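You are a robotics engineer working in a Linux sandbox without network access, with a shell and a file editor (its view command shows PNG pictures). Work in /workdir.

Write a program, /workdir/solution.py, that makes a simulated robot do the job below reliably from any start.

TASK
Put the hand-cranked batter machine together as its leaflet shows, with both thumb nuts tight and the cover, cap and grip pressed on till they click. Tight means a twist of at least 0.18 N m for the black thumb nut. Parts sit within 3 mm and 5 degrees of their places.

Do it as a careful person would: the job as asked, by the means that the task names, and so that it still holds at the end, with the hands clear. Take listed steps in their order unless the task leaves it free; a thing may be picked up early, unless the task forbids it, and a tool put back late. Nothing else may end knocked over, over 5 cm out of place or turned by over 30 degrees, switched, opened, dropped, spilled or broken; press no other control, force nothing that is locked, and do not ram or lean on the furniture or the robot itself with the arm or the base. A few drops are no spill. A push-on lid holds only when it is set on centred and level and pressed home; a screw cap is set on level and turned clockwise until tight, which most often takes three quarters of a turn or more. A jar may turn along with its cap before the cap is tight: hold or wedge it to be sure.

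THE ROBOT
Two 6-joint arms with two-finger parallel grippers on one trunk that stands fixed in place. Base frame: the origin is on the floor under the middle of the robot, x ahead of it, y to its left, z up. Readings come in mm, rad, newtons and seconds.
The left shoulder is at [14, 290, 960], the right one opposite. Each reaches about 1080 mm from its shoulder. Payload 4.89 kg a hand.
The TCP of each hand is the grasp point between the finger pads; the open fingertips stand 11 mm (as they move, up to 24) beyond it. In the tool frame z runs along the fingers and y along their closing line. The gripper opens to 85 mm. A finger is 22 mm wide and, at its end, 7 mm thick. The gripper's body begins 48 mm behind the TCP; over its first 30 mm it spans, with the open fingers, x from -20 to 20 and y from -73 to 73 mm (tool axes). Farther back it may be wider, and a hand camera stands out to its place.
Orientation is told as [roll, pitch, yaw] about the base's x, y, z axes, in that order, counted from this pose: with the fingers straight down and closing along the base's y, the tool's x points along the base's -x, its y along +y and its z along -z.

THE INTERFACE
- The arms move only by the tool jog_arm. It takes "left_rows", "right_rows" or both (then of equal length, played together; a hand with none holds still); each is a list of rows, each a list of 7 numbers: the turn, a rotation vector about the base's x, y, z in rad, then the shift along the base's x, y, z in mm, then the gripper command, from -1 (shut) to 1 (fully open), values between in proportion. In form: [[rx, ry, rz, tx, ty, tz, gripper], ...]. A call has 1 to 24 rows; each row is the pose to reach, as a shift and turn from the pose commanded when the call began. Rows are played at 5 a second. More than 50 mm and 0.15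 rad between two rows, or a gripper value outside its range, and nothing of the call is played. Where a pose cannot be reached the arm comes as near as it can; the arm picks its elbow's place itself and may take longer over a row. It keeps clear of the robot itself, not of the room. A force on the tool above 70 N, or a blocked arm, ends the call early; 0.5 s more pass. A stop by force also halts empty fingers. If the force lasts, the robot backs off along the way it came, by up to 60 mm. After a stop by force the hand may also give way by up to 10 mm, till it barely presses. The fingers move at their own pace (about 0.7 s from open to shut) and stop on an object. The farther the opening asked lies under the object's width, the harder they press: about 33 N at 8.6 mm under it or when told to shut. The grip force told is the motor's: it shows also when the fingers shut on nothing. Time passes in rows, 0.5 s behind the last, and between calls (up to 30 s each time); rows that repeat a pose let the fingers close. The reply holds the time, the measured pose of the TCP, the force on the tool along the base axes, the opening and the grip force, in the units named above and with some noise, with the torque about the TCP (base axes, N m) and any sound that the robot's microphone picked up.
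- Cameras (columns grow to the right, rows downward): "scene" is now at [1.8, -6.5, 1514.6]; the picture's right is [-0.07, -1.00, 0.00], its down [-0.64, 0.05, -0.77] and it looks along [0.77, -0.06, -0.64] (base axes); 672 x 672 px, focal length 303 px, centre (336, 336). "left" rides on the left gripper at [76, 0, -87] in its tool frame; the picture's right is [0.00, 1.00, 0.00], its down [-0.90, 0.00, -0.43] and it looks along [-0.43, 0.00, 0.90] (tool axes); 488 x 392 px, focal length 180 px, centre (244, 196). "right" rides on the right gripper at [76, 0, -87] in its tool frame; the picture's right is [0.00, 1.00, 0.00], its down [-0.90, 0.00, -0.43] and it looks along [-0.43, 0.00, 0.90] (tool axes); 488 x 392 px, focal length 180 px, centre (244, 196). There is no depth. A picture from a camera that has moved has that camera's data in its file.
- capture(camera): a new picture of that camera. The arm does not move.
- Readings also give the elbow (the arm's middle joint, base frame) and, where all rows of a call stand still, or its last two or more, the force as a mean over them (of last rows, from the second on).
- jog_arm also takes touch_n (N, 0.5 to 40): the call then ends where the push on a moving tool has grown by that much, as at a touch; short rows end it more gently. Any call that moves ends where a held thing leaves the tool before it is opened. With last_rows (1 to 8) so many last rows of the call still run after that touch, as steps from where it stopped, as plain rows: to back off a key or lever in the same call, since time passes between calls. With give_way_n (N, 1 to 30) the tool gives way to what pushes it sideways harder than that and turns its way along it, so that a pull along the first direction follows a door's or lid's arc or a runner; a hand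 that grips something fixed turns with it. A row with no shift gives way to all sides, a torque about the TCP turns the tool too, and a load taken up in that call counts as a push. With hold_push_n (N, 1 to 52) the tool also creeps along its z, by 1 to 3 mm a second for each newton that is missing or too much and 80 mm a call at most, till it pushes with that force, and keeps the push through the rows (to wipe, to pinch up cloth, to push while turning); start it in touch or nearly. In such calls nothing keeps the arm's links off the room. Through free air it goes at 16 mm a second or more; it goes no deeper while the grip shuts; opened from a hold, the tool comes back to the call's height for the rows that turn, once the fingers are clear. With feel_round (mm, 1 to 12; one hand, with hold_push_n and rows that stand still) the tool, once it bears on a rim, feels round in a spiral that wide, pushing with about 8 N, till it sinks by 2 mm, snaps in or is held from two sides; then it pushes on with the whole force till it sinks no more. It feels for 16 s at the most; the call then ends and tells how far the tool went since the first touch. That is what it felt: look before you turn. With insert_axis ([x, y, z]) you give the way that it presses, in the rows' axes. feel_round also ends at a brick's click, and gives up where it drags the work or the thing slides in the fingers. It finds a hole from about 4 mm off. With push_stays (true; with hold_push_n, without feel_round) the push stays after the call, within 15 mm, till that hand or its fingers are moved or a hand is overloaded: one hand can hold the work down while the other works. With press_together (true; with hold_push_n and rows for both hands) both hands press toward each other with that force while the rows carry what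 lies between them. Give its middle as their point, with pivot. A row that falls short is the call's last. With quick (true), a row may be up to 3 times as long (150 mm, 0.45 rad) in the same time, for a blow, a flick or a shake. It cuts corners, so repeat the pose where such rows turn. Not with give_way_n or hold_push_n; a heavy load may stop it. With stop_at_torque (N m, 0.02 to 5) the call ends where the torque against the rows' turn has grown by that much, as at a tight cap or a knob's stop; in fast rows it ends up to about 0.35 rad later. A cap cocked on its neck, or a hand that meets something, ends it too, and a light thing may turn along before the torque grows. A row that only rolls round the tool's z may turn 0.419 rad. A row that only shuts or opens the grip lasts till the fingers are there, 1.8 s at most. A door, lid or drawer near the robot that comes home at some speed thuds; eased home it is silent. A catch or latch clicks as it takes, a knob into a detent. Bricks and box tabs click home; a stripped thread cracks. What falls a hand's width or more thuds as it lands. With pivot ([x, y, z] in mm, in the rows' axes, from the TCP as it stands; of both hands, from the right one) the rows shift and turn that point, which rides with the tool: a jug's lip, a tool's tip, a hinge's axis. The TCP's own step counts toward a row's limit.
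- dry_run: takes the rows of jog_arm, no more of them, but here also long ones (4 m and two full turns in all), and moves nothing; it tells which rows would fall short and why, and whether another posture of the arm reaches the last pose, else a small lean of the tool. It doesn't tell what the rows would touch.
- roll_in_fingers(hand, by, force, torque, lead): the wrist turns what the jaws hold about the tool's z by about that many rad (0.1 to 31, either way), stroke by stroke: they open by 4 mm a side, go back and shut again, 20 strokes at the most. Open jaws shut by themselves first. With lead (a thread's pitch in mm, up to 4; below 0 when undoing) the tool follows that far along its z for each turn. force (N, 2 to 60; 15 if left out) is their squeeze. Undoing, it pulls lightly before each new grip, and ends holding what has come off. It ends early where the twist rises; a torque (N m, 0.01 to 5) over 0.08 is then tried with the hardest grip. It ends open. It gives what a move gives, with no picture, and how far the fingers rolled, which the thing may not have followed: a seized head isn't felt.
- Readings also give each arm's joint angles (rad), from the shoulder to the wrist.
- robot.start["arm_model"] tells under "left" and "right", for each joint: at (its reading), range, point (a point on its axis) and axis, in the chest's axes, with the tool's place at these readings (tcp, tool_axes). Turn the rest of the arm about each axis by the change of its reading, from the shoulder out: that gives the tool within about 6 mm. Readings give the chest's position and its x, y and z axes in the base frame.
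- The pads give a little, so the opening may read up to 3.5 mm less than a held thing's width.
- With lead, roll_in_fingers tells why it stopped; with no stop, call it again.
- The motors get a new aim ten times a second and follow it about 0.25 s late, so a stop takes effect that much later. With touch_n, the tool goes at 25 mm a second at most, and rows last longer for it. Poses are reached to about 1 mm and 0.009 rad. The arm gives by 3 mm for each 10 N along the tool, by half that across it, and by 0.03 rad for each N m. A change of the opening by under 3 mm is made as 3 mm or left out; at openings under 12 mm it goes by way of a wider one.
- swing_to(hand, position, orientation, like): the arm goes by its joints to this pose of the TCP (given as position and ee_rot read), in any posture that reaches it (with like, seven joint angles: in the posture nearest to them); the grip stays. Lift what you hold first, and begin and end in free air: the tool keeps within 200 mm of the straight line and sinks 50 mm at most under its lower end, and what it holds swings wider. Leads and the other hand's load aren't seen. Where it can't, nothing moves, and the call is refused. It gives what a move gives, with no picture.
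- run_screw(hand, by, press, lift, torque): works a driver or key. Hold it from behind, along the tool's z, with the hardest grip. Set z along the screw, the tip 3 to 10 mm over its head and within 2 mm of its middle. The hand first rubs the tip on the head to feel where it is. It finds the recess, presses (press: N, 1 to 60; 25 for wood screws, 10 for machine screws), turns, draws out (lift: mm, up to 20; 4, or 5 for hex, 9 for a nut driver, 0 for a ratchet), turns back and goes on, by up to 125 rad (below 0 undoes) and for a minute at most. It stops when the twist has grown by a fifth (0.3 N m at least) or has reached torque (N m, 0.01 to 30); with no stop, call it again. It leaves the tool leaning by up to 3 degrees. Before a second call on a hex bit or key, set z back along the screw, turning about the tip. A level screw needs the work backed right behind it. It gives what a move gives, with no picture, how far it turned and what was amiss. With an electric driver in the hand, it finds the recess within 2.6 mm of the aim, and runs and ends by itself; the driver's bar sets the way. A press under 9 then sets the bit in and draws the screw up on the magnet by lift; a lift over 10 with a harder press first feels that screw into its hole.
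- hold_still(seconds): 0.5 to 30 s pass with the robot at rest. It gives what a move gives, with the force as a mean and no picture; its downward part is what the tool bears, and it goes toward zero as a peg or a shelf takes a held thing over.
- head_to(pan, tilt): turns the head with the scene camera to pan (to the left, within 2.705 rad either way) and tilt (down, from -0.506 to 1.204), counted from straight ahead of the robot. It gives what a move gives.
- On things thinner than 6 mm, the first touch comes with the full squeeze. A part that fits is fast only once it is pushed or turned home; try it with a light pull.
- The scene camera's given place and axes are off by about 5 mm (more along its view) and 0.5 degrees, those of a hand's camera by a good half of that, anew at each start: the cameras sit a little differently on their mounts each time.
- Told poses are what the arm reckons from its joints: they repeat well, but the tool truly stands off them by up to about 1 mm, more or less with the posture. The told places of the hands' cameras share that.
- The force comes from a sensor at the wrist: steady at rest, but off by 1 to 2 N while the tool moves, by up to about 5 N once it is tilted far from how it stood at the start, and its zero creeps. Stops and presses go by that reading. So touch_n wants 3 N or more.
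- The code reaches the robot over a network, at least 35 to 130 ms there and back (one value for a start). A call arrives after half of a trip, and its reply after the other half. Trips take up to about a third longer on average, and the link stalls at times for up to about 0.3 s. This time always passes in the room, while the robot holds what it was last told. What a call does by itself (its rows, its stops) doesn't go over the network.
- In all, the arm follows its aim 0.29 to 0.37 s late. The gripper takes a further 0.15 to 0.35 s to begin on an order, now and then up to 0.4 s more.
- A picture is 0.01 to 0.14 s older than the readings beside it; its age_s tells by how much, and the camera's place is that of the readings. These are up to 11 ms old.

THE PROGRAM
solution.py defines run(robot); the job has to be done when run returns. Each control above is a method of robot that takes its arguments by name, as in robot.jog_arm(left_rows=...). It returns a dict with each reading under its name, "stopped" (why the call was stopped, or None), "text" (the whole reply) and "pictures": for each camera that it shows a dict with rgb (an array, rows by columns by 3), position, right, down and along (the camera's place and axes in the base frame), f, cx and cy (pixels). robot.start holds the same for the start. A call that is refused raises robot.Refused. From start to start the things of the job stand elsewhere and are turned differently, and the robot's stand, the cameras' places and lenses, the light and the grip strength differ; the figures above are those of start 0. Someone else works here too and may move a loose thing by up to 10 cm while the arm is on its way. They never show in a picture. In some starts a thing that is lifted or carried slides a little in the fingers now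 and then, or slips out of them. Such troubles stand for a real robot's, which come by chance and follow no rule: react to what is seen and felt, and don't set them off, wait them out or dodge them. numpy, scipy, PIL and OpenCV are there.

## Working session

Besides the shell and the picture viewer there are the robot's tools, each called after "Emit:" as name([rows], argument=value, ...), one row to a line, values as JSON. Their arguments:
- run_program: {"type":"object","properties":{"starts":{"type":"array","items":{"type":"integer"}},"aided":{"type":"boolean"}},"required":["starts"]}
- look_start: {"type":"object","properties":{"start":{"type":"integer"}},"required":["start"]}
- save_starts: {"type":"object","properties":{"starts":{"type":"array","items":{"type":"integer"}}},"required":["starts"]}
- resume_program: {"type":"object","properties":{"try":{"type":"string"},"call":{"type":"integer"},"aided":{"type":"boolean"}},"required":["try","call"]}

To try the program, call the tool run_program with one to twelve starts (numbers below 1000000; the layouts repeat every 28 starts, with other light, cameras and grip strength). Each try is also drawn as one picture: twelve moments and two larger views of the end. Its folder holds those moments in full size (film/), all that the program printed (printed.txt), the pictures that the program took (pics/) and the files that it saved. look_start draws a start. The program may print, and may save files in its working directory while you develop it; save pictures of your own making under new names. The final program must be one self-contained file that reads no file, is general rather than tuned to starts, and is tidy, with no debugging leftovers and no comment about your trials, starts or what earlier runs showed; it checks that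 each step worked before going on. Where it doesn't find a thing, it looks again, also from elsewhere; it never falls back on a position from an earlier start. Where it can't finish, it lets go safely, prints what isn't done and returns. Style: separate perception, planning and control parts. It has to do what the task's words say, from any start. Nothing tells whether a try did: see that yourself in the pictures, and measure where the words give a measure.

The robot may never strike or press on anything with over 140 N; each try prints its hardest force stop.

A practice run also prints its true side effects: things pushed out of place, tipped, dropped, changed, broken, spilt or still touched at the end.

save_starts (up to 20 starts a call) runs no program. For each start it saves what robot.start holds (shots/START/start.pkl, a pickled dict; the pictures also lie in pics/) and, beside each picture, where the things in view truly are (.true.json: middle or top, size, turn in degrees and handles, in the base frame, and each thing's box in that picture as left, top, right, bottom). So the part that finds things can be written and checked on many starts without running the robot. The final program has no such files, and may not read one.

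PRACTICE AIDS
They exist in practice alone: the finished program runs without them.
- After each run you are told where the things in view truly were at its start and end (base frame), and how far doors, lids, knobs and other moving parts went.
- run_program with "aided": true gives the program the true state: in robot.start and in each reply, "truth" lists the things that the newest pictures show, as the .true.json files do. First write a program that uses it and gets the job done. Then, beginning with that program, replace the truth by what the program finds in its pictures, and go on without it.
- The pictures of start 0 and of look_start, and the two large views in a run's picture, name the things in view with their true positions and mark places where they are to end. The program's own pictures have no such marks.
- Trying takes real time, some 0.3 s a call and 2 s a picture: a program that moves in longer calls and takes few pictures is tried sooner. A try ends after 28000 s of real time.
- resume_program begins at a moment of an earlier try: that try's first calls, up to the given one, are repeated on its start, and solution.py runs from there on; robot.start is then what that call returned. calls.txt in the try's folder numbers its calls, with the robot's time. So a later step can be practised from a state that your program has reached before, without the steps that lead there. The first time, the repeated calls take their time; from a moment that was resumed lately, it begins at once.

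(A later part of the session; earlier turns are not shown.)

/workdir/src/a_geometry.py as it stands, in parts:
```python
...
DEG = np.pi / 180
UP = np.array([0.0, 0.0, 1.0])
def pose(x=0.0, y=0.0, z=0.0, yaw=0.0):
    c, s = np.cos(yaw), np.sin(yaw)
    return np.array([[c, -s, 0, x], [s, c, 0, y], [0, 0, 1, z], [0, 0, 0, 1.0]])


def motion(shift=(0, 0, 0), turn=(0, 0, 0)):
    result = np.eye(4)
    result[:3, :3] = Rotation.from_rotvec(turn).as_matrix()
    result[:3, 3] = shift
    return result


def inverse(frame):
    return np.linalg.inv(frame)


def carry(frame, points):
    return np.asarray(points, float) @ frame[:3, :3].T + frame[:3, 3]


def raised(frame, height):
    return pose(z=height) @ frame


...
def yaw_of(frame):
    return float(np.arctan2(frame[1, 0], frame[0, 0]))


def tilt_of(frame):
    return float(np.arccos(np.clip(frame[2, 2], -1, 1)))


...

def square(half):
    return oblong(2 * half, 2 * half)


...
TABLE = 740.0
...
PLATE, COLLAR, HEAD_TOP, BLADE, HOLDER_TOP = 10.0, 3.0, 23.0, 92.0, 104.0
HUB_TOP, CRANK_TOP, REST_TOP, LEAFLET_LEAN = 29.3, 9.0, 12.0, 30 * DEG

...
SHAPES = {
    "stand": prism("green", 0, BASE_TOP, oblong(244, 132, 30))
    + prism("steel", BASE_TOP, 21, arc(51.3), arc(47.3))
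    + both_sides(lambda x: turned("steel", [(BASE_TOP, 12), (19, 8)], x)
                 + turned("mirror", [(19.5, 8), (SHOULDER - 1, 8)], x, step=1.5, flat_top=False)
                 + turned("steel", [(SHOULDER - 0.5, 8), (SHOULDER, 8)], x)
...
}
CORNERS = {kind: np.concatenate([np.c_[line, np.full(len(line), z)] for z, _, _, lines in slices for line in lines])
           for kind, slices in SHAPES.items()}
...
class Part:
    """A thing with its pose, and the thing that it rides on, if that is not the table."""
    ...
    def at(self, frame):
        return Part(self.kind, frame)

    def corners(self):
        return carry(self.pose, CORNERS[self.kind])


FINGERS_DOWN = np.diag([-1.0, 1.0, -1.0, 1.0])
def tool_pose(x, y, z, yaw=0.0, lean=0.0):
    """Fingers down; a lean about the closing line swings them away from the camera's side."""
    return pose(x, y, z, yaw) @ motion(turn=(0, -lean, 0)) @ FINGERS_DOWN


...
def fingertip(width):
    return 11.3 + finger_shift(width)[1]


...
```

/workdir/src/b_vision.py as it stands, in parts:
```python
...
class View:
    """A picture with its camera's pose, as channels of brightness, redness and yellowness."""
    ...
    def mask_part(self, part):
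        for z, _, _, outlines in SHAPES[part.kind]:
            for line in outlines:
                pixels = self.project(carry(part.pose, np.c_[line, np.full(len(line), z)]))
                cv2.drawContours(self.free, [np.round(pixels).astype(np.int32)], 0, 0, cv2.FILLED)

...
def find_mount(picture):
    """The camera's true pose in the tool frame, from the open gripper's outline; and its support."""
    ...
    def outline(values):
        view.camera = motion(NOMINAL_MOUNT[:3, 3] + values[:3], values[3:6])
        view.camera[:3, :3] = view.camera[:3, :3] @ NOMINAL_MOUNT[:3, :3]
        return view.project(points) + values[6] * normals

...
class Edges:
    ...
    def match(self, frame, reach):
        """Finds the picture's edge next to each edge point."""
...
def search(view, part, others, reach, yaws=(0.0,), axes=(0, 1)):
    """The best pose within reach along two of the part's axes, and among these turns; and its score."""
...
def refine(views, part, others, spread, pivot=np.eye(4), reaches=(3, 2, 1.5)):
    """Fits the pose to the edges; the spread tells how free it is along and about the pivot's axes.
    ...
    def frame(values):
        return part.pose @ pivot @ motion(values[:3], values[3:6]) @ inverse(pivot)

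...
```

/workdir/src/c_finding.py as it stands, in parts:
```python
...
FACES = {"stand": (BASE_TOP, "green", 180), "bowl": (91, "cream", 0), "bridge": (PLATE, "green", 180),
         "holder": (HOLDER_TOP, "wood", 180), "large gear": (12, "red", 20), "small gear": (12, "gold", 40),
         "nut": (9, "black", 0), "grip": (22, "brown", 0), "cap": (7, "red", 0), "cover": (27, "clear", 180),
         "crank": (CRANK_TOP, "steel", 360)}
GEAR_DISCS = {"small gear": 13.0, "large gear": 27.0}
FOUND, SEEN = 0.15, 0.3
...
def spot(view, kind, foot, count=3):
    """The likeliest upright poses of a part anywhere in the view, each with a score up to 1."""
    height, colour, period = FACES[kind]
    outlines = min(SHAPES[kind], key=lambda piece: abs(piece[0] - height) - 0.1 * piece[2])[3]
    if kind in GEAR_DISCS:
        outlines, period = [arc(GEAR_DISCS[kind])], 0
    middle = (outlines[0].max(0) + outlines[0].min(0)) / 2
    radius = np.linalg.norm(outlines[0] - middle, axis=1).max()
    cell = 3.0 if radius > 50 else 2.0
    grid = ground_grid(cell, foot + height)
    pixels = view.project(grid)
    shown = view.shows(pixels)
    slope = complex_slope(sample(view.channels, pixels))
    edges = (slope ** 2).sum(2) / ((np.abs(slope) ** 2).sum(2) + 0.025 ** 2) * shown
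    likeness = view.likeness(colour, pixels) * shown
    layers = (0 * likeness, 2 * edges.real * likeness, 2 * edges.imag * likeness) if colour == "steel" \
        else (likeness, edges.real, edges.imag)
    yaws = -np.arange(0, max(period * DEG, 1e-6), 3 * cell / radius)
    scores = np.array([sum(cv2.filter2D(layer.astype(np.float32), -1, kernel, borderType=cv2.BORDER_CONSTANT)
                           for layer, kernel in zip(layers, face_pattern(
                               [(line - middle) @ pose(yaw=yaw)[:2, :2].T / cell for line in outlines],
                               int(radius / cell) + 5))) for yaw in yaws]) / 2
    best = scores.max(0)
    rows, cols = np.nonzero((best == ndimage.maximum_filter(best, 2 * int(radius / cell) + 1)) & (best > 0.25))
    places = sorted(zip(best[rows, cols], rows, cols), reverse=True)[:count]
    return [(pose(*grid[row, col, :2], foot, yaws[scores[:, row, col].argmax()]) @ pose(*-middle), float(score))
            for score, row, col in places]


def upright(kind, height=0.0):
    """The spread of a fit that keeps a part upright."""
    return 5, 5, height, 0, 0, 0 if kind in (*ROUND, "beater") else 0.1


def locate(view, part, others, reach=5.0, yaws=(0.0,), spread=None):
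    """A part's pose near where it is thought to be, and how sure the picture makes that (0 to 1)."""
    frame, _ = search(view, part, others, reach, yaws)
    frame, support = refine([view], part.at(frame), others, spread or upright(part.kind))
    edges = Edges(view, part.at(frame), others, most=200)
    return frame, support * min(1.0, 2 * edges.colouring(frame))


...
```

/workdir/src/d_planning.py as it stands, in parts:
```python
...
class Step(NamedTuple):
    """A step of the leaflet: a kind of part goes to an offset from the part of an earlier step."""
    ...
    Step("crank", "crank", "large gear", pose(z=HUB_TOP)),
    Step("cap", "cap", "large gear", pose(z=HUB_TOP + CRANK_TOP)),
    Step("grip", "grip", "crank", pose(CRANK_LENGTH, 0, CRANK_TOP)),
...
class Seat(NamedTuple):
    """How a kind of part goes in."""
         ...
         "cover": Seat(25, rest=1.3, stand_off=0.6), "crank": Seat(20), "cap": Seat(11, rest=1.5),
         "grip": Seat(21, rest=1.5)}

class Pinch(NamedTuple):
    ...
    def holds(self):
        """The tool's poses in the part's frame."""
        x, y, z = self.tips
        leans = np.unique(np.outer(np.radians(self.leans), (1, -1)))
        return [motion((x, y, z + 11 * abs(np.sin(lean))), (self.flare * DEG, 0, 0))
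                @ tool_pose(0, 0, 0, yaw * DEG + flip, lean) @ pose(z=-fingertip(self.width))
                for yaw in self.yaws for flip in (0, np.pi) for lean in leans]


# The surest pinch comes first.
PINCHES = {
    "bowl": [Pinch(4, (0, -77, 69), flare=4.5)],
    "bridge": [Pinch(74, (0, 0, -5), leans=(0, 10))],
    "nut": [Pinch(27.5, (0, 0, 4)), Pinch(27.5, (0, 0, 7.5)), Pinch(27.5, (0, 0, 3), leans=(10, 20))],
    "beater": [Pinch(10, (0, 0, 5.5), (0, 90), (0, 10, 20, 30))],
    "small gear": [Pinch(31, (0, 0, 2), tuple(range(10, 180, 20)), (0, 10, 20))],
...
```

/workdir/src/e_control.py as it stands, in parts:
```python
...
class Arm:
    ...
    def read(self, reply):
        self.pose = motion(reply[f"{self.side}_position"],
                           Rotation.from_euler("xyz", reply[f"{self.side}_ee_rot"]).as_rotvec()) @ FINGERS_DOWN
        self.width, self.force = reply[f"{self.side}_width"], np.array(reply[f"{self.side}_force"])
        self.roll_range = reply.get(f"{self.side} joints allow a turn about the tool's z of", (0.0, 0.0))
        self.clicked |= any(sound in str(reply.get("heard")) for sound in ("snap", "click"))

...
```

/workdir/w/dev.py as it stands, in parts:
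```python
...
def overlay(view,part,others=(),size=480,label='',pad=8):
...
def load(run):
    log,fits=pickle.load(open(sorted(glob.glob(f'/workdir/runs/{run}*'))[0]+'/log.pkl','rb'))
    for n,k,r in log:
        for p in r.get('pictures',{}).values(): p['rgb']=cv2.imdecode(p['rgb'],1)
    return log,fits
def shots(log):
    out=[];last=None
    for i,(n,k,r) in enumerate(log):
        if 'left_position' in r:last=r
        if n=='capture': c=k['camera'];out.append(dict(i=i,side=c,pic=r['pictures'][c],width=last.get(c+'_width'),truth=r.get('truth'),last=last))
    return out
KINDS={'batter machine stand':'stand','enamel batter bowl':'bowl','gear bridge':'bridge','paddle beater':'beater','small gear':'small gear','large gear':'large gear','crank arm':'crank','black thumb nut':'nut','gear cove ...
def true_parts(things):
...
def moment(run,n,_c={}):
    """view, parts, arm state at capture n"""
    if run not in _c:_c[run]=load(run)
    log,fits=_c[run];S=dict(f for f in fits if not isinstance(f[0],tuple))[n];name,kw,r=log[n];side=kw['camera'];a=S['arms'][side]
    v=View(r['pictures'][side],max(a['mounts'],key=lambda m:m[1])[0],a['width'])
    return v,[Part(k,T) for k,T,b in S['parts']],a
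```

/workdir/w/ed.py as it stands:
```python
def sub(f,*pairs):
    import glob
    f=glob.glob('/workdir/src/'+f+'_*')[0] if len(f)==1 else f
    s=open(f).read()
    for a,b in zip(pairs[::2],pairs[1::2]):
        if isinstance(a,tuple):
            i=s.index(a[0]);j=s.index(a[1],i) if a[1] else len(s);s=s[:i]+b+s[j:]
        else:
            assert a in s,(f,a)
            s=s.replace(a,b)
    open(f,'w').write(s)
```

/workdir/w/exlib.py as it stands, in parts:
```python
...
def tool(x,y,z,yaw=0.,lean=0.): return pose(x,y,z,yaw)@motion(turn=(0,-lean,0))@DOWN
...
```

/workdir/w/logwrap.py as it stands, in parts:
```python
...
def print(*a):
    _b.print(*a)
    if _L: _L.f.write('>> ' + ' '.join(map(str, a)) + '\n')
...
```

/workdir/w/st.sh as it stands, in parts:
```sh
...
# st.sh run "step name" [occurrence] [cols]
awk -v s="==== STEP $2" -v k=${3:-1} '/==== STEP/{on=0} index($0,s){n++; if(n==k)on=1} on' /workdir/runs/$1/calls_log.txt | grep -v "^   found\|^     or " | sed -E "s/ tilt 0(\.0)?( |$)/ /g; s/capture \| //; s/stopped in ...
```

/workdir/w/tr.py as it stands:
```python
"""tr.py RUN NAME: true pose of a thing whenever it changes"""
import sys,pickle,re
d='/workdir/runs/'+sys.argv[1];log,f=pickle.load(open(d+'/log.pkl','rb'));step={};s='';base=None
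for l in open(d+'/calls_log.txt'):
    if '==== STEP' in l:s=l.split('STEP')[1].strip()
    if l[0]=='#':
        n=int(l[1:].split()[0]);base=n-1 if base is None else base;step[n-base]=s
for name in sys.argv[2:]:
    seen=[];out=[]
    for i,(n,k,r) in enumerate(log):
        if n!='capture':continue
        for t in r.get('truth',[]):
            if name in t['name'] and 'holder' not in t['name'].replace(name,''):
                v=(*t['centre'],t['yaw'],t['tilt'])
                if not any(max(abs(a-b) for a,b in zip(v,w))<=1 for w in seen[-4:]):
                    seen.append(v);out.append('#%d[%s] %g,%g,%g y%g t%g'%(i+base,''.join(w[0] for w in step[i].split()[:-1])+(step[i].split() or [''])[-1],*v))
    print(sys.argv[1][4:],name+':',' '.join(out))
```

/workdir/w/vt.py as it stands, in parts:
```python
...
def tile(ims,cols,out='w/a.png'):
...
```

View /workdir/w/lf0.png

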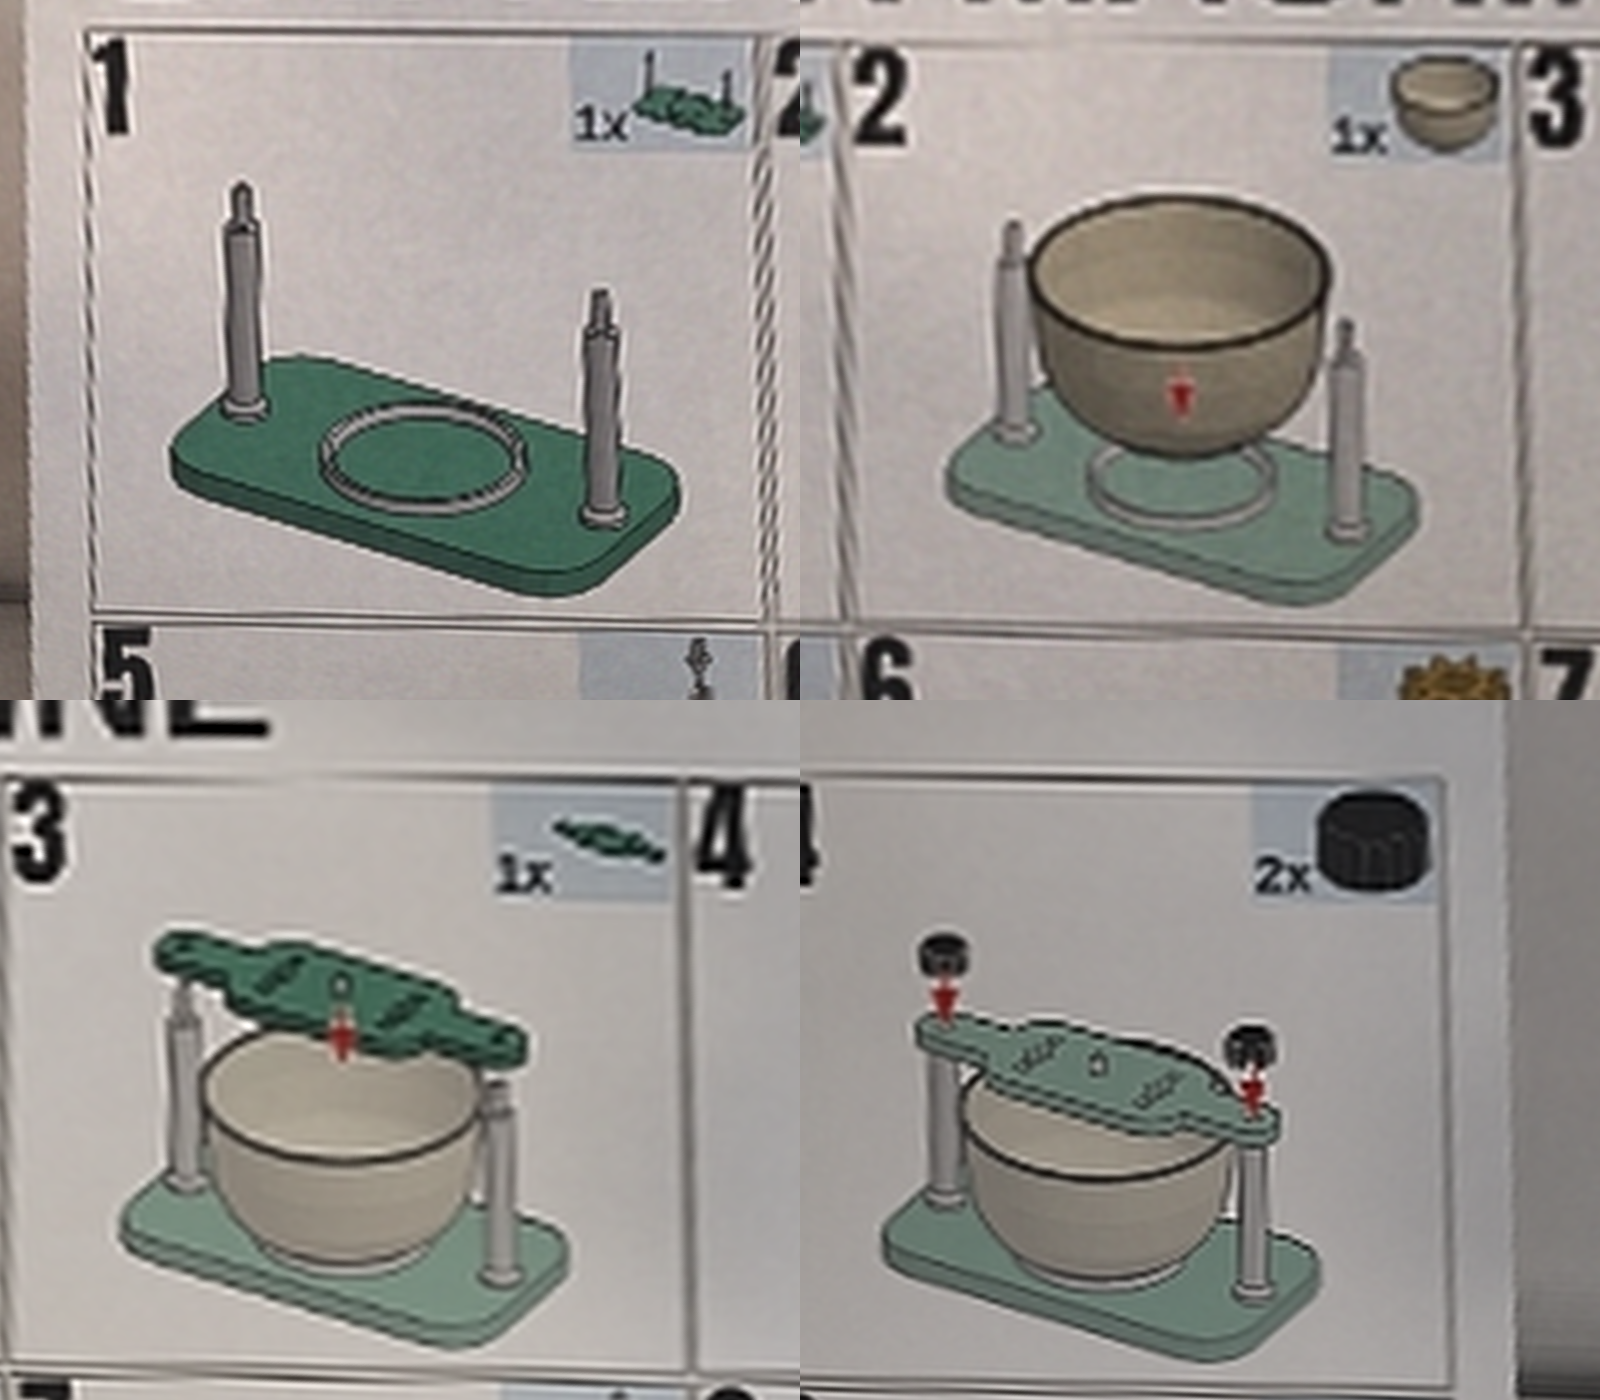

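```bash
cd /workdir && cat > w/t15.py <<'E'
exec(open('/workdir/w/dev.py').read())
import re
ims=[]
for d in sorted(glob.glob('runs/020_*')):
    L=open(d+'/calls_log.txt').read().split('==== STEP grip')
    if len(L)<2: continue
    m=re.search(r'#(\d+) capture[^\n]*\n +carried',L[1])
    if not m: continue
    n=int(m.group(1));run=d[5:]
    v,P,a=moment(run,n);log=moment.__defaults__[0].pop(run)[0]
    T={t['name']:t for t in log[n][2]['truth']};t=T['crank arm']
    grip=P[a['part']];held=grip.at(v.tool@inverse(a['hold']));v.mask_part(held)
    crank=[p for p in P if p.kind=='crank'][0];br=[p for p in P if p.kind=='bridge'][0];gear=[p for p in P if p.kind=='large gear'][0]
    cap=[p for p in P if p.kind=='cap'][0];cap.pose=raised(cap.pose,2.2)
    oth=[p for p in P if p is not grip]
    f,q=locate(v,br,[p for p in oth if p is not br],8.0);D=f@inverse(br.pose)
    for p in oth:p.pose=D@p.pose
    crank.pose=pose(*br.pose[:2,3],crank.pose[2,3],yaw_of(crank.pose))@motion(turn=(0,2*DEG,0))
    t0=time.time()
    f,q=locate(v,crank,[p for p in oth if p is not crank],1.5,np.arange(-30,31,1.5)*DEG,(0.7,0.7,0,0,0,0.1))
    mid=carry(f,(25.5,0,15));b=T['gear bridge']['centre']
    print(run,'true yaw',t['yaw'],'tilt',t['tilt'],'rel',np.subtract(t['centre'],b)[:2],'| est %.1f q %.2f'%(yaw_of(f)/DEG,q),(mid-br.pose[:3,3])[:2],(f-br.pose)[:2,3],'%.1fs'%(time.time()-t0))
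    ims.append(overlay(v,crank.at(f),[p for p in oth if p is not crank],320,run))
tile(ims[:8],4)
E
cat w/vt.py | head -30; python w/t15.py
```

```text
import pickle,numpy as np,cv2,json
from PIL import Image,ImageDraw
from scipy.spatial.transform import Rotation as Rot
def ld(f):
    d=pickle.load(open(f,'rb'))
    return list(d['pictures'].values())[0] if 'pictures' in d else d
def proj(c,P):
    d=np.asarray(P)-c['position'];z=d@c['along'];return np.stack([d@c['right']/z*c['f']+c['cx'],d@c['down']/z*c['f']+c['cy']],-1)
def zoom(rgb,box,s,gamma=1,step=10):
    x0,y0,x1,y1=box
    a=(255*(rgb/255.)**gamma).astype('u1')
    im=Image.fromarray(a).crop(box).resize(((x1-x0)*s,(y1-y0)*s),Image.BICUBIC); d=ImageDraw.Draw(im)
    for x in range(-(-x0//step)*step,x1,step):
        d.text(((x-x0+.5)*s-8,0),str(x),fill=(255,255,0))
        for y in range(-(-y0//step)*step,y1,step):
            X,Y=(x-x0+.5)*s,(y-y0+.5)*s; d.rectangle([X-1,Y-1,X,Y],fill=(255,0,0))
    for y in range(-(-y0//step)*step,y1,step): d.text((0,(y-y0+.5)*s-5),str(y),fill=(255,255,0))
    return im
def fixcam(c,q):
    from sil import RN
    Rc=np.c_[c['right'],c['down'],c['along']];Rt=Rc@RN.T
    R=Rt@Rot.from_rotvec(np.radians(q[3:6])).as_matrix()@RN
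    return dict(c,position=c['position']+Rt@q[:3],right=R[:,0],down=R[:,1],along=R[:,2],cx=c['cx']-.5,cy=c['cy']-.5)
def rect(c,o,ex,ey,hx,hy,s,step=5,gamma=.8,label=''):
    X,Y=np.meshgrid((np.arange(2*hx*s)+.5)/s-hx,hy-(np.arange(2*hy*s)+.5)/s)
    u=proj(c,np.array(o)+X[...,None]*np.array(ex)+Y[...,None]*np.array(ey)).astype('f')
    im=Image.fromarray((255*(cv2.remap(c['rgb'],u[...,0],u[...,1],cv2.INTER_CUBIC)/255.)**gamma).astype('u1'));d=ImageDraw.Draw(im)
    for x in range(-(hx//step)*step,hx+1,step):
        d.text(((x+hx)*s-6,0),str(x),fill=(255,255,0))
        for y in range(-(hy//step)*step,hy+1,step):
020_start11 true yaw -81.0 tilt 2 rel [  4. -26.] | est -79.7 q 0.46 [  4.38 -25.13] [-0.19  0.46] 1.1s
020_start12 true yaw -83.0 tilt 2 rel [  3. -25.] | est -82.6 q 0.53 [  2.79 -24.21] [-0.48  1.59] 1.1s
020_start13 true yaw -80.0 tilt 2 rel [  5. -26.] | est -79.0 q 0.39 [  4.45 -26.12] [-0.4  -0.58] 1.1s
020_start14 true yaw -87.0 tilt 2 rel [  2. -26.] | est -85.9 q 0.50 [  1.49 -24.56] [-0.3   1.37] 1.2s
020_start15 true yaw -90.0 tilt 2 rel [  0. -25.] | est -88.5 q 0.57 [  0.48 -24.39] [-0.14  1.6 ] 1.2s
020_start16 true yaw -75.0 tilt 2 rel [  6. -25.] | est -73.9 q 0.50 [  6.32 -23.07] [-0.82  1.93] 1.3s
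020_start18 true yaw -85.0 tilt 2 rel [  1. -26.] | est -84.7 q 0.48 [  1.9 -24.9] [-0.44  1.  ] 1.3s
020_start8 true yaw -100.0 tilt 2 rel [ -5. -25.] | est -99.5 q 0.54 [ -4.95 -24.51] [-0.66  1.14] 1.3s
020_start9 true yaw -79.0 tilt 2 rel [  5. -26.] | est -78.1 q 0.50 [  4.74 -24.19] [-0.62  1.26] 1.2s
```

View /workdir/w/a.png

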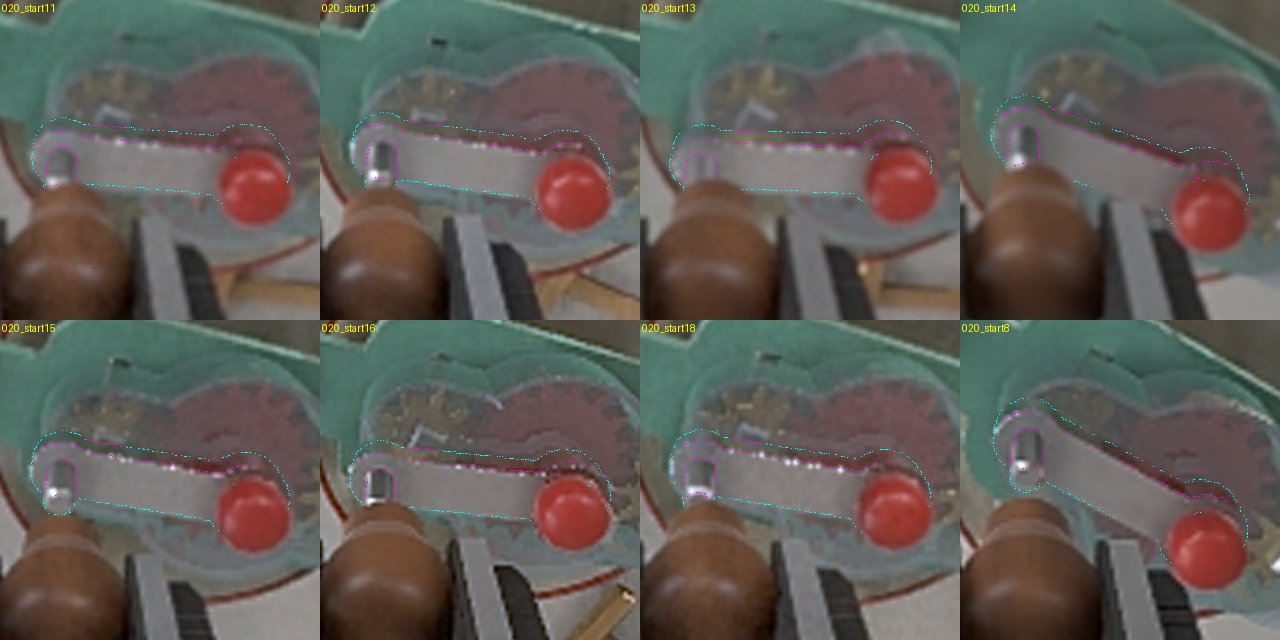

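```bash
cd /workdir && cat > w/t16.py <<'E'
exec(open('/workdir/w/dev.py').read())
import re
ims=[]
for d in sorted(glob.glob('runs/020_*'))[:12]:
    L=open(d+'/calls_log.txt').read().split('==== STEP crank')
    run=d[5:]
    m=re.search(r'#(\d+) capture[^\n]*\n +sight crank',L[-1])
    n=int(m.group(1))
    v,P,a=moment(run,n);log=moment.__defaults__[0].pop(run)[0]
    crank=[p for p in P if p.kind=='crank'][0]
    f,q=locate(v,crank,[],8.0)
    if len(ims)<6: ims.append(overlay(v,crank.at(f),[],420,run))
    T={t['name']:t for t in [r for nn,k,r in log if nn=='capture'][-1]['truth']}
    if 'wooden crank grip' in T and 'red hub cap' in T:
        b=np.array(T['gear bridge']['centre'])
        print(run,[ (k[:9],np.subtract(T[k]['centre'],b).tolist(),T[k]['tilt']) for k in ('wooden crank grip','red hub cap','crank arm','large gear')],T['crank arm'].get('size'))
tile(ims,3)
E
python w/t16.py
```

```text
020_start10 [('wooden cr', [-6.0, -54.0, 56.0], 2), ('red hub c', [0.0, 0.0, 48.0], 1), ('crank arm', [-3.0, -25.0, 44.0], 2), ('large gea', [0.0, 1.0, 25.0], 1)] [75.0, 24.0, 30.0]
020_start11 [('wooden cr', [-156.0, -111.0, -122.0], 80), ('red hub c', [0.0, 1.0, 47.0], 0), ('crank arm', [7.0, -24.0, 44.0], 2), ('large gea', [0.0, 1.0, 24.0], 0)] [75.0, 24.0, 30.0]
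020_start12 [('wooden cr', [8.0, -55.0, 56.0], 3), ('red hub c', [0.0, 0.0, 48.0], 1), ('crank arm', [4.0, -26.0, 44.0], 3), ('large gea', [0.0, 0.0, 25.0], 1)] [75.0, 24.0, 30.0]
020_start13 [('wooden cr', [22.0, -179.0, -122.0], 80), ('red hub c', [0.0, 0.0, 47.0], 0), ('crank arm', [4.0, -26.0, 44.0], 2), ('large gea', [0.0, 0.0, 24.0], 0)] [75.0, 24.0, 30.0]
020_start14 [('wooden cr', [-984.0, -449.0, -862.0], 80), ('red hub c', [1.0, 0.0, 47.0], 0), ('crank arm', [4.0, -25.0, 44.0], 2), ('large gea', [1.0, 0.0, 24.0], 0)] [75.0, 24.0, 30.0]
020_start15 [('wooden cr', [0.0, -55.0, 56.0], 3), ('red hub c', [0.0, 0.0, 48.0], 1), ('crank arm', [0.0, -26.0, 44.0], 3), ('large gea', [0.0, 0.0, 25.0], 1)] [75.0, 24.0, 30.0]
020_start16 [('wooden cr', [203.0, -143.0, -122.0], 81), ('red hub c', [0.0, 0.0, 47.0], 0), ('crank arm', [15.0, -22.0, 45.0], 2), ('large gea', [0.0, 0.0, 24.0], 0)] [75.0, 24.0, 30.0]
020_start18 [('wooden cr', [3.0, -55.0, 56.0], 2), ('red hub c', [0.0, -1.0, 48.0], 1), ('crank arm', [1.0, -26.0, 44.0], 2), ('large gea', [0.0, 0.0, 25.0], 1)] [75.0, 24.0, 30.0]
020_start19 [('wooden cr', [-101.0, -158.0, -122.0], 81), ('red hub c', [0.0, 1.0, 47.0], 0), ('crank arm', [3.0, -25.0, 44.0], 2), ('large gea', [0.0, 1.0, 24.0], 0)] [75.0, 24.0, 30.0]
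020_start20 [('wooden cr', [-145.0, -88.0, -116.0], 0), ('red hub c', [147.0, -33.0, -127.0], 0), ('crank arm', [0.0, -25.0, 44.0], 3), ('large gea', [0.0, 1.0, 24.0], 0)] [75.0, 24.0, 30.0]
020_start8 [('wooden cr', [-11.0, -54.0, 56.0], 3), ('red hub c', [0.0, 0.0, 48.0], 1), ('crank arm', [-6.0, -26.0, 44.0], 3), ('large gea', [0.0, 0.0, 25.0], 1)] [75.0, 24.0, 30.0]
020_start9 [('wooden cr', [10.0, -55.0, 56.0], 2), ('red hub c', [0.0, -1.0, 48.0], 1), ('crank arm', [5.0, -26.0, 44.0], 2), ('large gea', [0.0, 0.0, 25.0], 1)] [75.0, 24.0, 30.0]
```

View /workdir/w/a.png

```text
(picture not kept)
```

```bash
cd /workdir && sed -i 's/,1.5,np.arange(-30,31,1.5)\*DEG,(0.7,0.7,0,0,0,0.1))/,0,np.arange(-30,31,1.5)*DEG,(0,0,0,0,0,0.1))/' w/t15.py && python w/t15.py && cp -r src w/src_020 && python - <<'E'
exec(open('w/ed.py').read())
sub('d','Step("cap", "cap", "large gear", pose(z=HUB_TOP + CRANK_TOP)),','Step("cap", "cap", "large gear", pose(z=CAP_FOOT)),',
 '"grip": Seat(21, rest=1.5)}','"grip": Seat(21, rest=2.0)}',
 ('''        x, y, z = self.tips
        leans''','''

# The surest'''),'''        for yaw, flip, lean in itertools.product(self.yaws, (0, np.pi), np.unique(np.outer(self.leans, (DEG, -DEG)))):
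            aside = np.clip(13 * np.sin(lean), -6, 6)
            yield (motion(self.tips + (11 - abs(aside)) * abs(np.sin(lean)) * UP, (self.flare * DEG, 0, 0))
                   @ tool_pose(0, 0, 0, yaw * DEG + flip, lean) @ pose(-aside, 0, -fingertip(self.width)))
''','''        """The tool's poses in the part's frame."""''','''        """The tool's poses in the part's frame; leaning fingers take it nearer to their lower corner."""''')
sub('a','HUB_TOP, CRANK_TOP, REST_TOP, LEAFLET_LEAN = 29.3, 9.0, 12.0, 30 * DEG','HUB_TOP, CRANK_TOP, CAP_FOOT, REST_TOP = 29.3, 9.0, 40.5, 12.0\nLEAFLET_LEAN, CRANK_DROOP = 30 * DEG, 2 * DEG')
E
python - <<'E'
exec(open('/workdir/w/dev.py').read())
for h in list(PINCHES['cap'][0].holds())[:7]:
    print(round(tilt_of(h@FINGERS_DOWN)/DEG), carry(h,[(11,0,fingertip(19)),(-11,0,fingertip(19))]).ravel())
E
```

```text
020_start11 true yaw -81.0 tilt 2 rel [  4. -26.] | est -79.8 q 0.42 [  4.5  -25.61] [0. 0.] 1.1s
020_start12 true yaw -83.0 tilt 2 rel [  3. -25.] | est -83.0 q 0.43 [  3.13 -25.82] [-0.  0.] 1.1s
020_start13 true yaw -80.0 tilt 2 rel [  5. -26.] | est -79.5 q 0.38 [  4.62 -25.58] [-0. -0.] 1.0s
020_start14 true yaw -87.0 tilt 2 rel [  2. -26.] | est -86.5 q 0.41 [  1.5  -25.96] [0. 0.] 1.1s
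020_start15 true yaw -90.0 tilt 2 rel [  0. -25.] | est -88.7 q 0.49 [  0.53 -26.  ] [0. 0.] 1.1s
020_start16 true yaw -75.0 tilt 2 rel [  6. -25.] | est -74.3 q 0.42 [  6.94 -25.06] [0. 0.] 1.2s
020_start18 true yaw -85.0 tilt 2 rel [  1. -26.] | est -85.3 q 0.46 [  2.06 -25.92] [-0.  0.] 1.2s
020_start8 true yaw -100.0 tilt 2 rel [ -5. -25.] | est -100.7 q 0.48 [ -4.84 -25.55] [-0.  0.] 1.3s
020_start9 true yaw -79.0 tilt 2 rel [  5. -26.] | est -78.9 q 0.41 [  5.02 -25.52] [-0.  0.] 1.2s
28 [-15.01   0.    12.83   4.41   0.     2.5 ]
20 [-14.51   0.    10.02   6.16   0.     2.5 ]
10 [-13.06   0.     6.32   8.61   0.     2.5 ]
0 [-11.    0.    2.5  11.    0.    2.5]
10 [-8.61  0.    2.5  13.06  0.    6.32]
20 [-6.16  0.    2.5  14.51  0.   10.02]
28 [-4.41  0.    2.5  15.01  0.   12.83]
```

```bash
cd /workdir && cat > w/qs.py <<'E'
"""qs.py PATTERN: qualities by kind"""
import re,glob,sys,collections,numpy as np
D=collections.defaultdict(list)
for f in glob.glob('/workdir/runs/'+sys.argv[1]+'/calls_log.txt'):
    for l in open(f):
        m=re.match(r' +(sight|gripped|seated) ([a-z ]+) [-0-9].* q ([0-9.]+)(?: off ([0-9.]+) ([0-9.]+))?',l)
        if m: D[m.group(2),m.group(1)].append([float(x or 0) for x in m.groups()[2:]])
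for k in sorted({k for k,_ in D}):
    print(k,' | '.join('%s %s m%.2f'%(w,' '.join('%.2f'%x for x in np.sort(np.array(D[k,w])[:,0])[:3]),np.median(np.array(D[k,w])[:,0])) for w in ('sight','gripped','seated') if D[k,w]),'off',np.array(D[k,'seated'])[:,1:].max(0) if D[k,'seated'] else '')
E
python w/qs.py '020_*'; python w/tr.py 017_start6 beater; python - <<'E'
exec(open('/workdir/w/ed.py').read())
sub('a','''def square(half):''','''def laid_down(slices, frame):
    """The level slices of a slim solid that lies in this pose, with its y axis level."""
    sides = [np.array(sorted(outline[outline[:, 1] >= 0].tolist())).T for _, _, _, (outline,) in slices]
    result = []
    for level in np.arange(0.25, 30, 0.5):
        rim = []
        for (z, colour, _, _), side in zip(slices, sides):
            x = (level - frame[2, 3] - z * frame[2, 2]) / frame[2, 0]
            y = np.interp(x, *side, left=0, right=0)
            rim.append((y > 0 and colour, carry(frame, (x, y, z))[:2]))
        for colour, stretch in itertools.groupby(rim, key=lambda point: point[0]):
            half = np.array([point for _, point in stretch])
            if colour:
                result.append((level, colour, False, (np.r_[half, half[::-1] * [1, -1]],)))
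    return result


def square(half):''','''CORNERS = {kind''','''
# How the parts that can fall over lie on the table.
LYING = {"grip": motion((-18, 0, 9), (0, 80.3 * DEG, 0)), "beater": motion((60, 0, 11), (0, 84.6 * DEG, 0))}
SHAPES.update({f"fallen {kind}": laid_down(SHAPES[kind], frame) for kind, frame in LYING.items()})
CORNERS = {kind''','''    def corners(self):''','''    def has_fallen(self):
        return self.kind in LYING and tilt_of(self.pose) > 1

    def corners(self):''')
sub('c','''         "crank": (CRANK_TOP, "steel", 360)}''','''         "crank": (CRANK_TOP, "steel", 360)}
FALLEN_FACES = {"fallen grip": (12, "brown", 360), "fallen beater": (5, "white", 360)}''',
'height, colour, period = FACES[kind]\n    outlines','height, colour, period = (FACES | FALLEN_FACES)[kind]\n    outlines')
E
cat > w/t17.py <<'E'
exec(open('/workdir/w/dev.py').read())
import re
def survey_views(run,first):
    txt=open('runs/'+run+'/calls_log.txt').read().split('\n');caps=[];out=[]
    for l in txt:
        m=re.match(r'#(\d+) capture',l)
        if m:caps.append(int(m.group(1)))
        if re.match(r' +found holder',l) and caps[-4]>=first: out.append(caps[-4:])
    return out
ims=[]
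for run,first,kind in [('020_start19',98,'grip'),('020_start19',300,'grip'),('020_start11',300,'grip'),('020_start13',330,'grip'),('020_start16',380,'grip'),('020_start12',0,'grip'),('020_start10',0,'grip'),('017_start6',190,'beater'),('020_start8',0,'beater')]:
    ns=survey_views(run,first)
    if not ns: print(run,'none');continue
    log=load(run)[0];S={s['i']:s for s in shots(log)};S=[S[n] for n in ns[0]]
    V=[View(s['pic'],find_mount(s['pic'])[0],85) for s in S]
    T={(*t['centre'],t['yaw'],t['tilt']) for s in S for t in s['truth'] if t['name'].endswith(kind)}
    print(run,ns[0],T)
    for k in ([kind] if kind=='grip' else [])+['fallen '+kind]:
        res=[]
        for i,v in enumerate(V):
            for f,s in spot(v,k,TABLE):
                f,q=locate(v,Part(k,f),[],yaws=np.radians(np.add.outer([0,180],np.arange(-12,13,4)).ravel()) if 'fallen' in k else (0,))
                f2,q2=refine(V,Part(k,f),[],upright(k))
                res.append((s*q,s,q,q2,i,f))
        res.sort(key=lambda r:-r[0])
        print('  ',k,' | '.join('s%.2f q%.2f all%.2f v%d %.0f,%.0f,%.0f'%(*r[1:5],*r[5][:2,3],yaw_of(r[5])/DEG) for r in res[:3]))
        if res and 'fallen' in k: ims.append(overlay(V[res[0][4]],Part(k,res[0][5]),[],250,run))
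tile(ims,5)
E
python w/t17.py
```

```text
beater sight 0.61 0.65 0.70 m0.80 | gripped 0.63 0.66 0.68 m0.82 | seated 0.72 0.72 0.73 m0.82 off [1.2 0. ]
bowl sight 0.69 0.72 0.72 m0.81 | gripped 0.50 0.53 0.55 m0.59 | seated 0.56 0.62 0.63 m0.73 off [1.3 0. ]
bridge sight 0.57 0.63 0.65 m0.76 | gripped 0.46 0.51 0.51 m0.62 | seated 0.72 0.72 0.72 m0.79 off [3.8 1. ]
cap sight 0.92 0.95 0.97 m0.99 | gripped 0.73 0.87 0.90 m0.95 | seated 0.89 0.90 0.92 m0.98 off [2.2 0. ]
cover sight 0.71 0.74 0.76 m0.79 | gripped 0.63 0.69 0.69 m0.77 | seated 0.42 0.46 0.52 m0.64 off [2.2 0.7]
crank sight 0.19 0.21 0.22 m0.58 | gripped 0.60 0.60 0.66 m0.77 | seated 0.39 0.44 0.48 m0.62 off [1.7 2.4]
grip sight 0.00 0.27 0.30 m0.43 | gripped 0.43 0.83 0.84 m0.93 | seated 0.75 0.77 0.82 m0.82 off [3.7 0. ]
holder sight 0.64 0.67 0.67 m0.74 off 
large gear sight 0.50 0.52 0.55 m0.62 | gripped 0.56 0.59 0.60 m0.65 | seated 0.55 0.59 0.60 m0.63 off [1.2 2.7]
nut sight 0.87 0.87 0.91 m0.96 | gripped 0.71 0.73 0.78 m0.89 | seated 0.51 0.51 0.54 m0.69 off [3.5 0. ]
small gear sight 0.00 0.55 0.66 m0.77 | gripped 0.51 0.73 0.73 m0.84 | seated 0.59 0.65 0.65 m0.74 off [0.9 0.7]
stand sight 0.62 0.64 0.65 m0.79 off 
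start6 beater: #3[] 881,-335,809 y-95 t0 #3[] 875,-416,809 y-95 t0 #146[lbeater] 763,37,959 y-89 t0 #154[lbeater] 764,38,839 y-90 t0 #165[rbeater] 765,-43,954 y-90 t0 #172[rbeater] 779,-45,943 y-90 t3 #179[rbeater] 785,-45,948 y-90 t10 #192[rbeater] 708,-368,750 y76 t89 #194[rbeater] 764,38,839 y-90 t0
020_start19 [193, 195, 200, 202] {(667.0, -208.0, 752.0, -32.0, 81)}
   grip s0.67 q0.71 all0.40 v0 670,-211,0 | s0.49 q0.97 all0.35 v3 667,-200,-0 | s0.60 q0.73 all0.41 v2 669,-207,-0
   fallen grip s0.79 q0.96 all0.81 v1 668,-209,-88 | s0.75 q0.99 all0.82 v0 668,-208,-90 | s0.74 q0.84 all0.82 v2 667,-209,-90
020_start19 [357, 359, 362, 364] {(667.0, -208.0, 752.0, -32.0, 81)}
   grip s0.62 q0.81 all0.43 v2 669,-206,-0 | s0.44 q0.97 all0.37 v3 667,-201,0 | s0.64 q0.66 all0.43 v0 670,-210,0
   fallen grip s0.75 q0.96 all0.81 v1 669,-210,-89 | s0.74 q0.98 all0.82 v0 668,-208,-90 | s0.76 q0.84 all0.82 v2 667,-209,-90
020_start11 [375, 377, 382, 384] {(741.0, -193.0, 752.0, -58.0, 80)}
   grip s0.64 q0.85 all0.27 v0 735,-195,-0 | s0.71 q0.50 all0.18 v1 738,-201,0 | s0.59 q0.50 all0.23 v2 736,-187,-0
   fallen grip s0.82 q0.95 all0.81 v1 740,-194,-148 | s0.70 q0.96 all0.80 v0 740,-194,-148 | s0.71 q0.90 all0.81 v2 740,-193,-146
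020_start13 [373, 375, 380, 382] {(764.0, -192.0, 752.0, 65.0, 80)}
   grip s0.63 q0.75 all0.27 v0 757,-190,0 | s0.67 q0.52 all0.15 v1 762,-197,0 | s0.38 q0.27 all0.12 v3 980,-319,-0
   fallen grip s0.77 q0.95 all0.62 v1 764,-193,157 | s0.72 q0.99 all0.66 v0 763,-193,155 | s0.45 q0.40 all0.18 v1 910,71,19
020_start16 [397, 399, 402, 404] {(732.0, -239.0, 758.0, -74.0, 0)}
   grip s0.85 q1.00 all0.96 v1 730,-239,0 | s0.82 q1.00 all0.96 v0 730,-240,-0 | s0.67 q1.00 all0.96 v2 732,-239,-0
   fallen grip s0.56 q1.00 all0.52 v3 732,-245,-85 | s0.62 q0.75 all0.50 v2 731,-242,-86 | s0.67 q0.63 all0.31 v1 732,-238,144
020_start12 [3, 5, 8, 10] {(746.0, -235.0, 758.0, -64.0, 0)}
   grip s0.85 q0.96 all0.81 v1 745,-234,-0 | s0.76 q0.93 all0.82 v0 745,-235,0 | s0.63 q0.98 all0.81 v3 745,-236,-0
   fallen grip s0.56 q0.93 all0.46 v3 746,-244,-85 | s0.62 q0.67 all0.26 v1 741,-227,-54 | s0.59 q0.62 all0.43 v2 747,-240,-87
020_start10 [3, 5, 8, 10] {(653.0, -77.0, 758.0, -84.0, 0)}
   grip s0.87 q1.00 all0.98 v0 653,-76,-0 | s0.79 q1.00 all0.99 v2 653,-76,0 | s0.74 q1.00 all0.98 v3 653,-76,0
   fallen grip s0.65 q0.75 all0.43 v3 653,-81,-103 | s0.61 q0.66 all0.33 v0 648,-70,-49 | s0.59 q0.64 all0.29 v2 652,-75,-111
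017_start6 [192, 194, 199, 201] {(764.0, 38.0, 839.0, -90.0, 0), (708.0, -368.0, 750.0, 76.0, 89)}
   fallen beater s0.50 q0.59 all0.23 v3 917,-266,117 | s0.44 q0.51 all0.34 v2 1045,-90,-33 | s0.39 q0.51 all0.27 v1 1043,-55,-57
020_start8 [3, 5, 8, 10] {(944.0, -313.0, 809.0, -70.0, 0), (972.0, -389.0, 809.0, -70.0, 0)}
   fallen beater s0.47 q0.35 all0.26 v2 784,-351,-90 | s0.35 q0.46 all0.32 v1 1093,-57,-164 | s0.38 q0.38 all0.31 v2 1047,-19,-11
```

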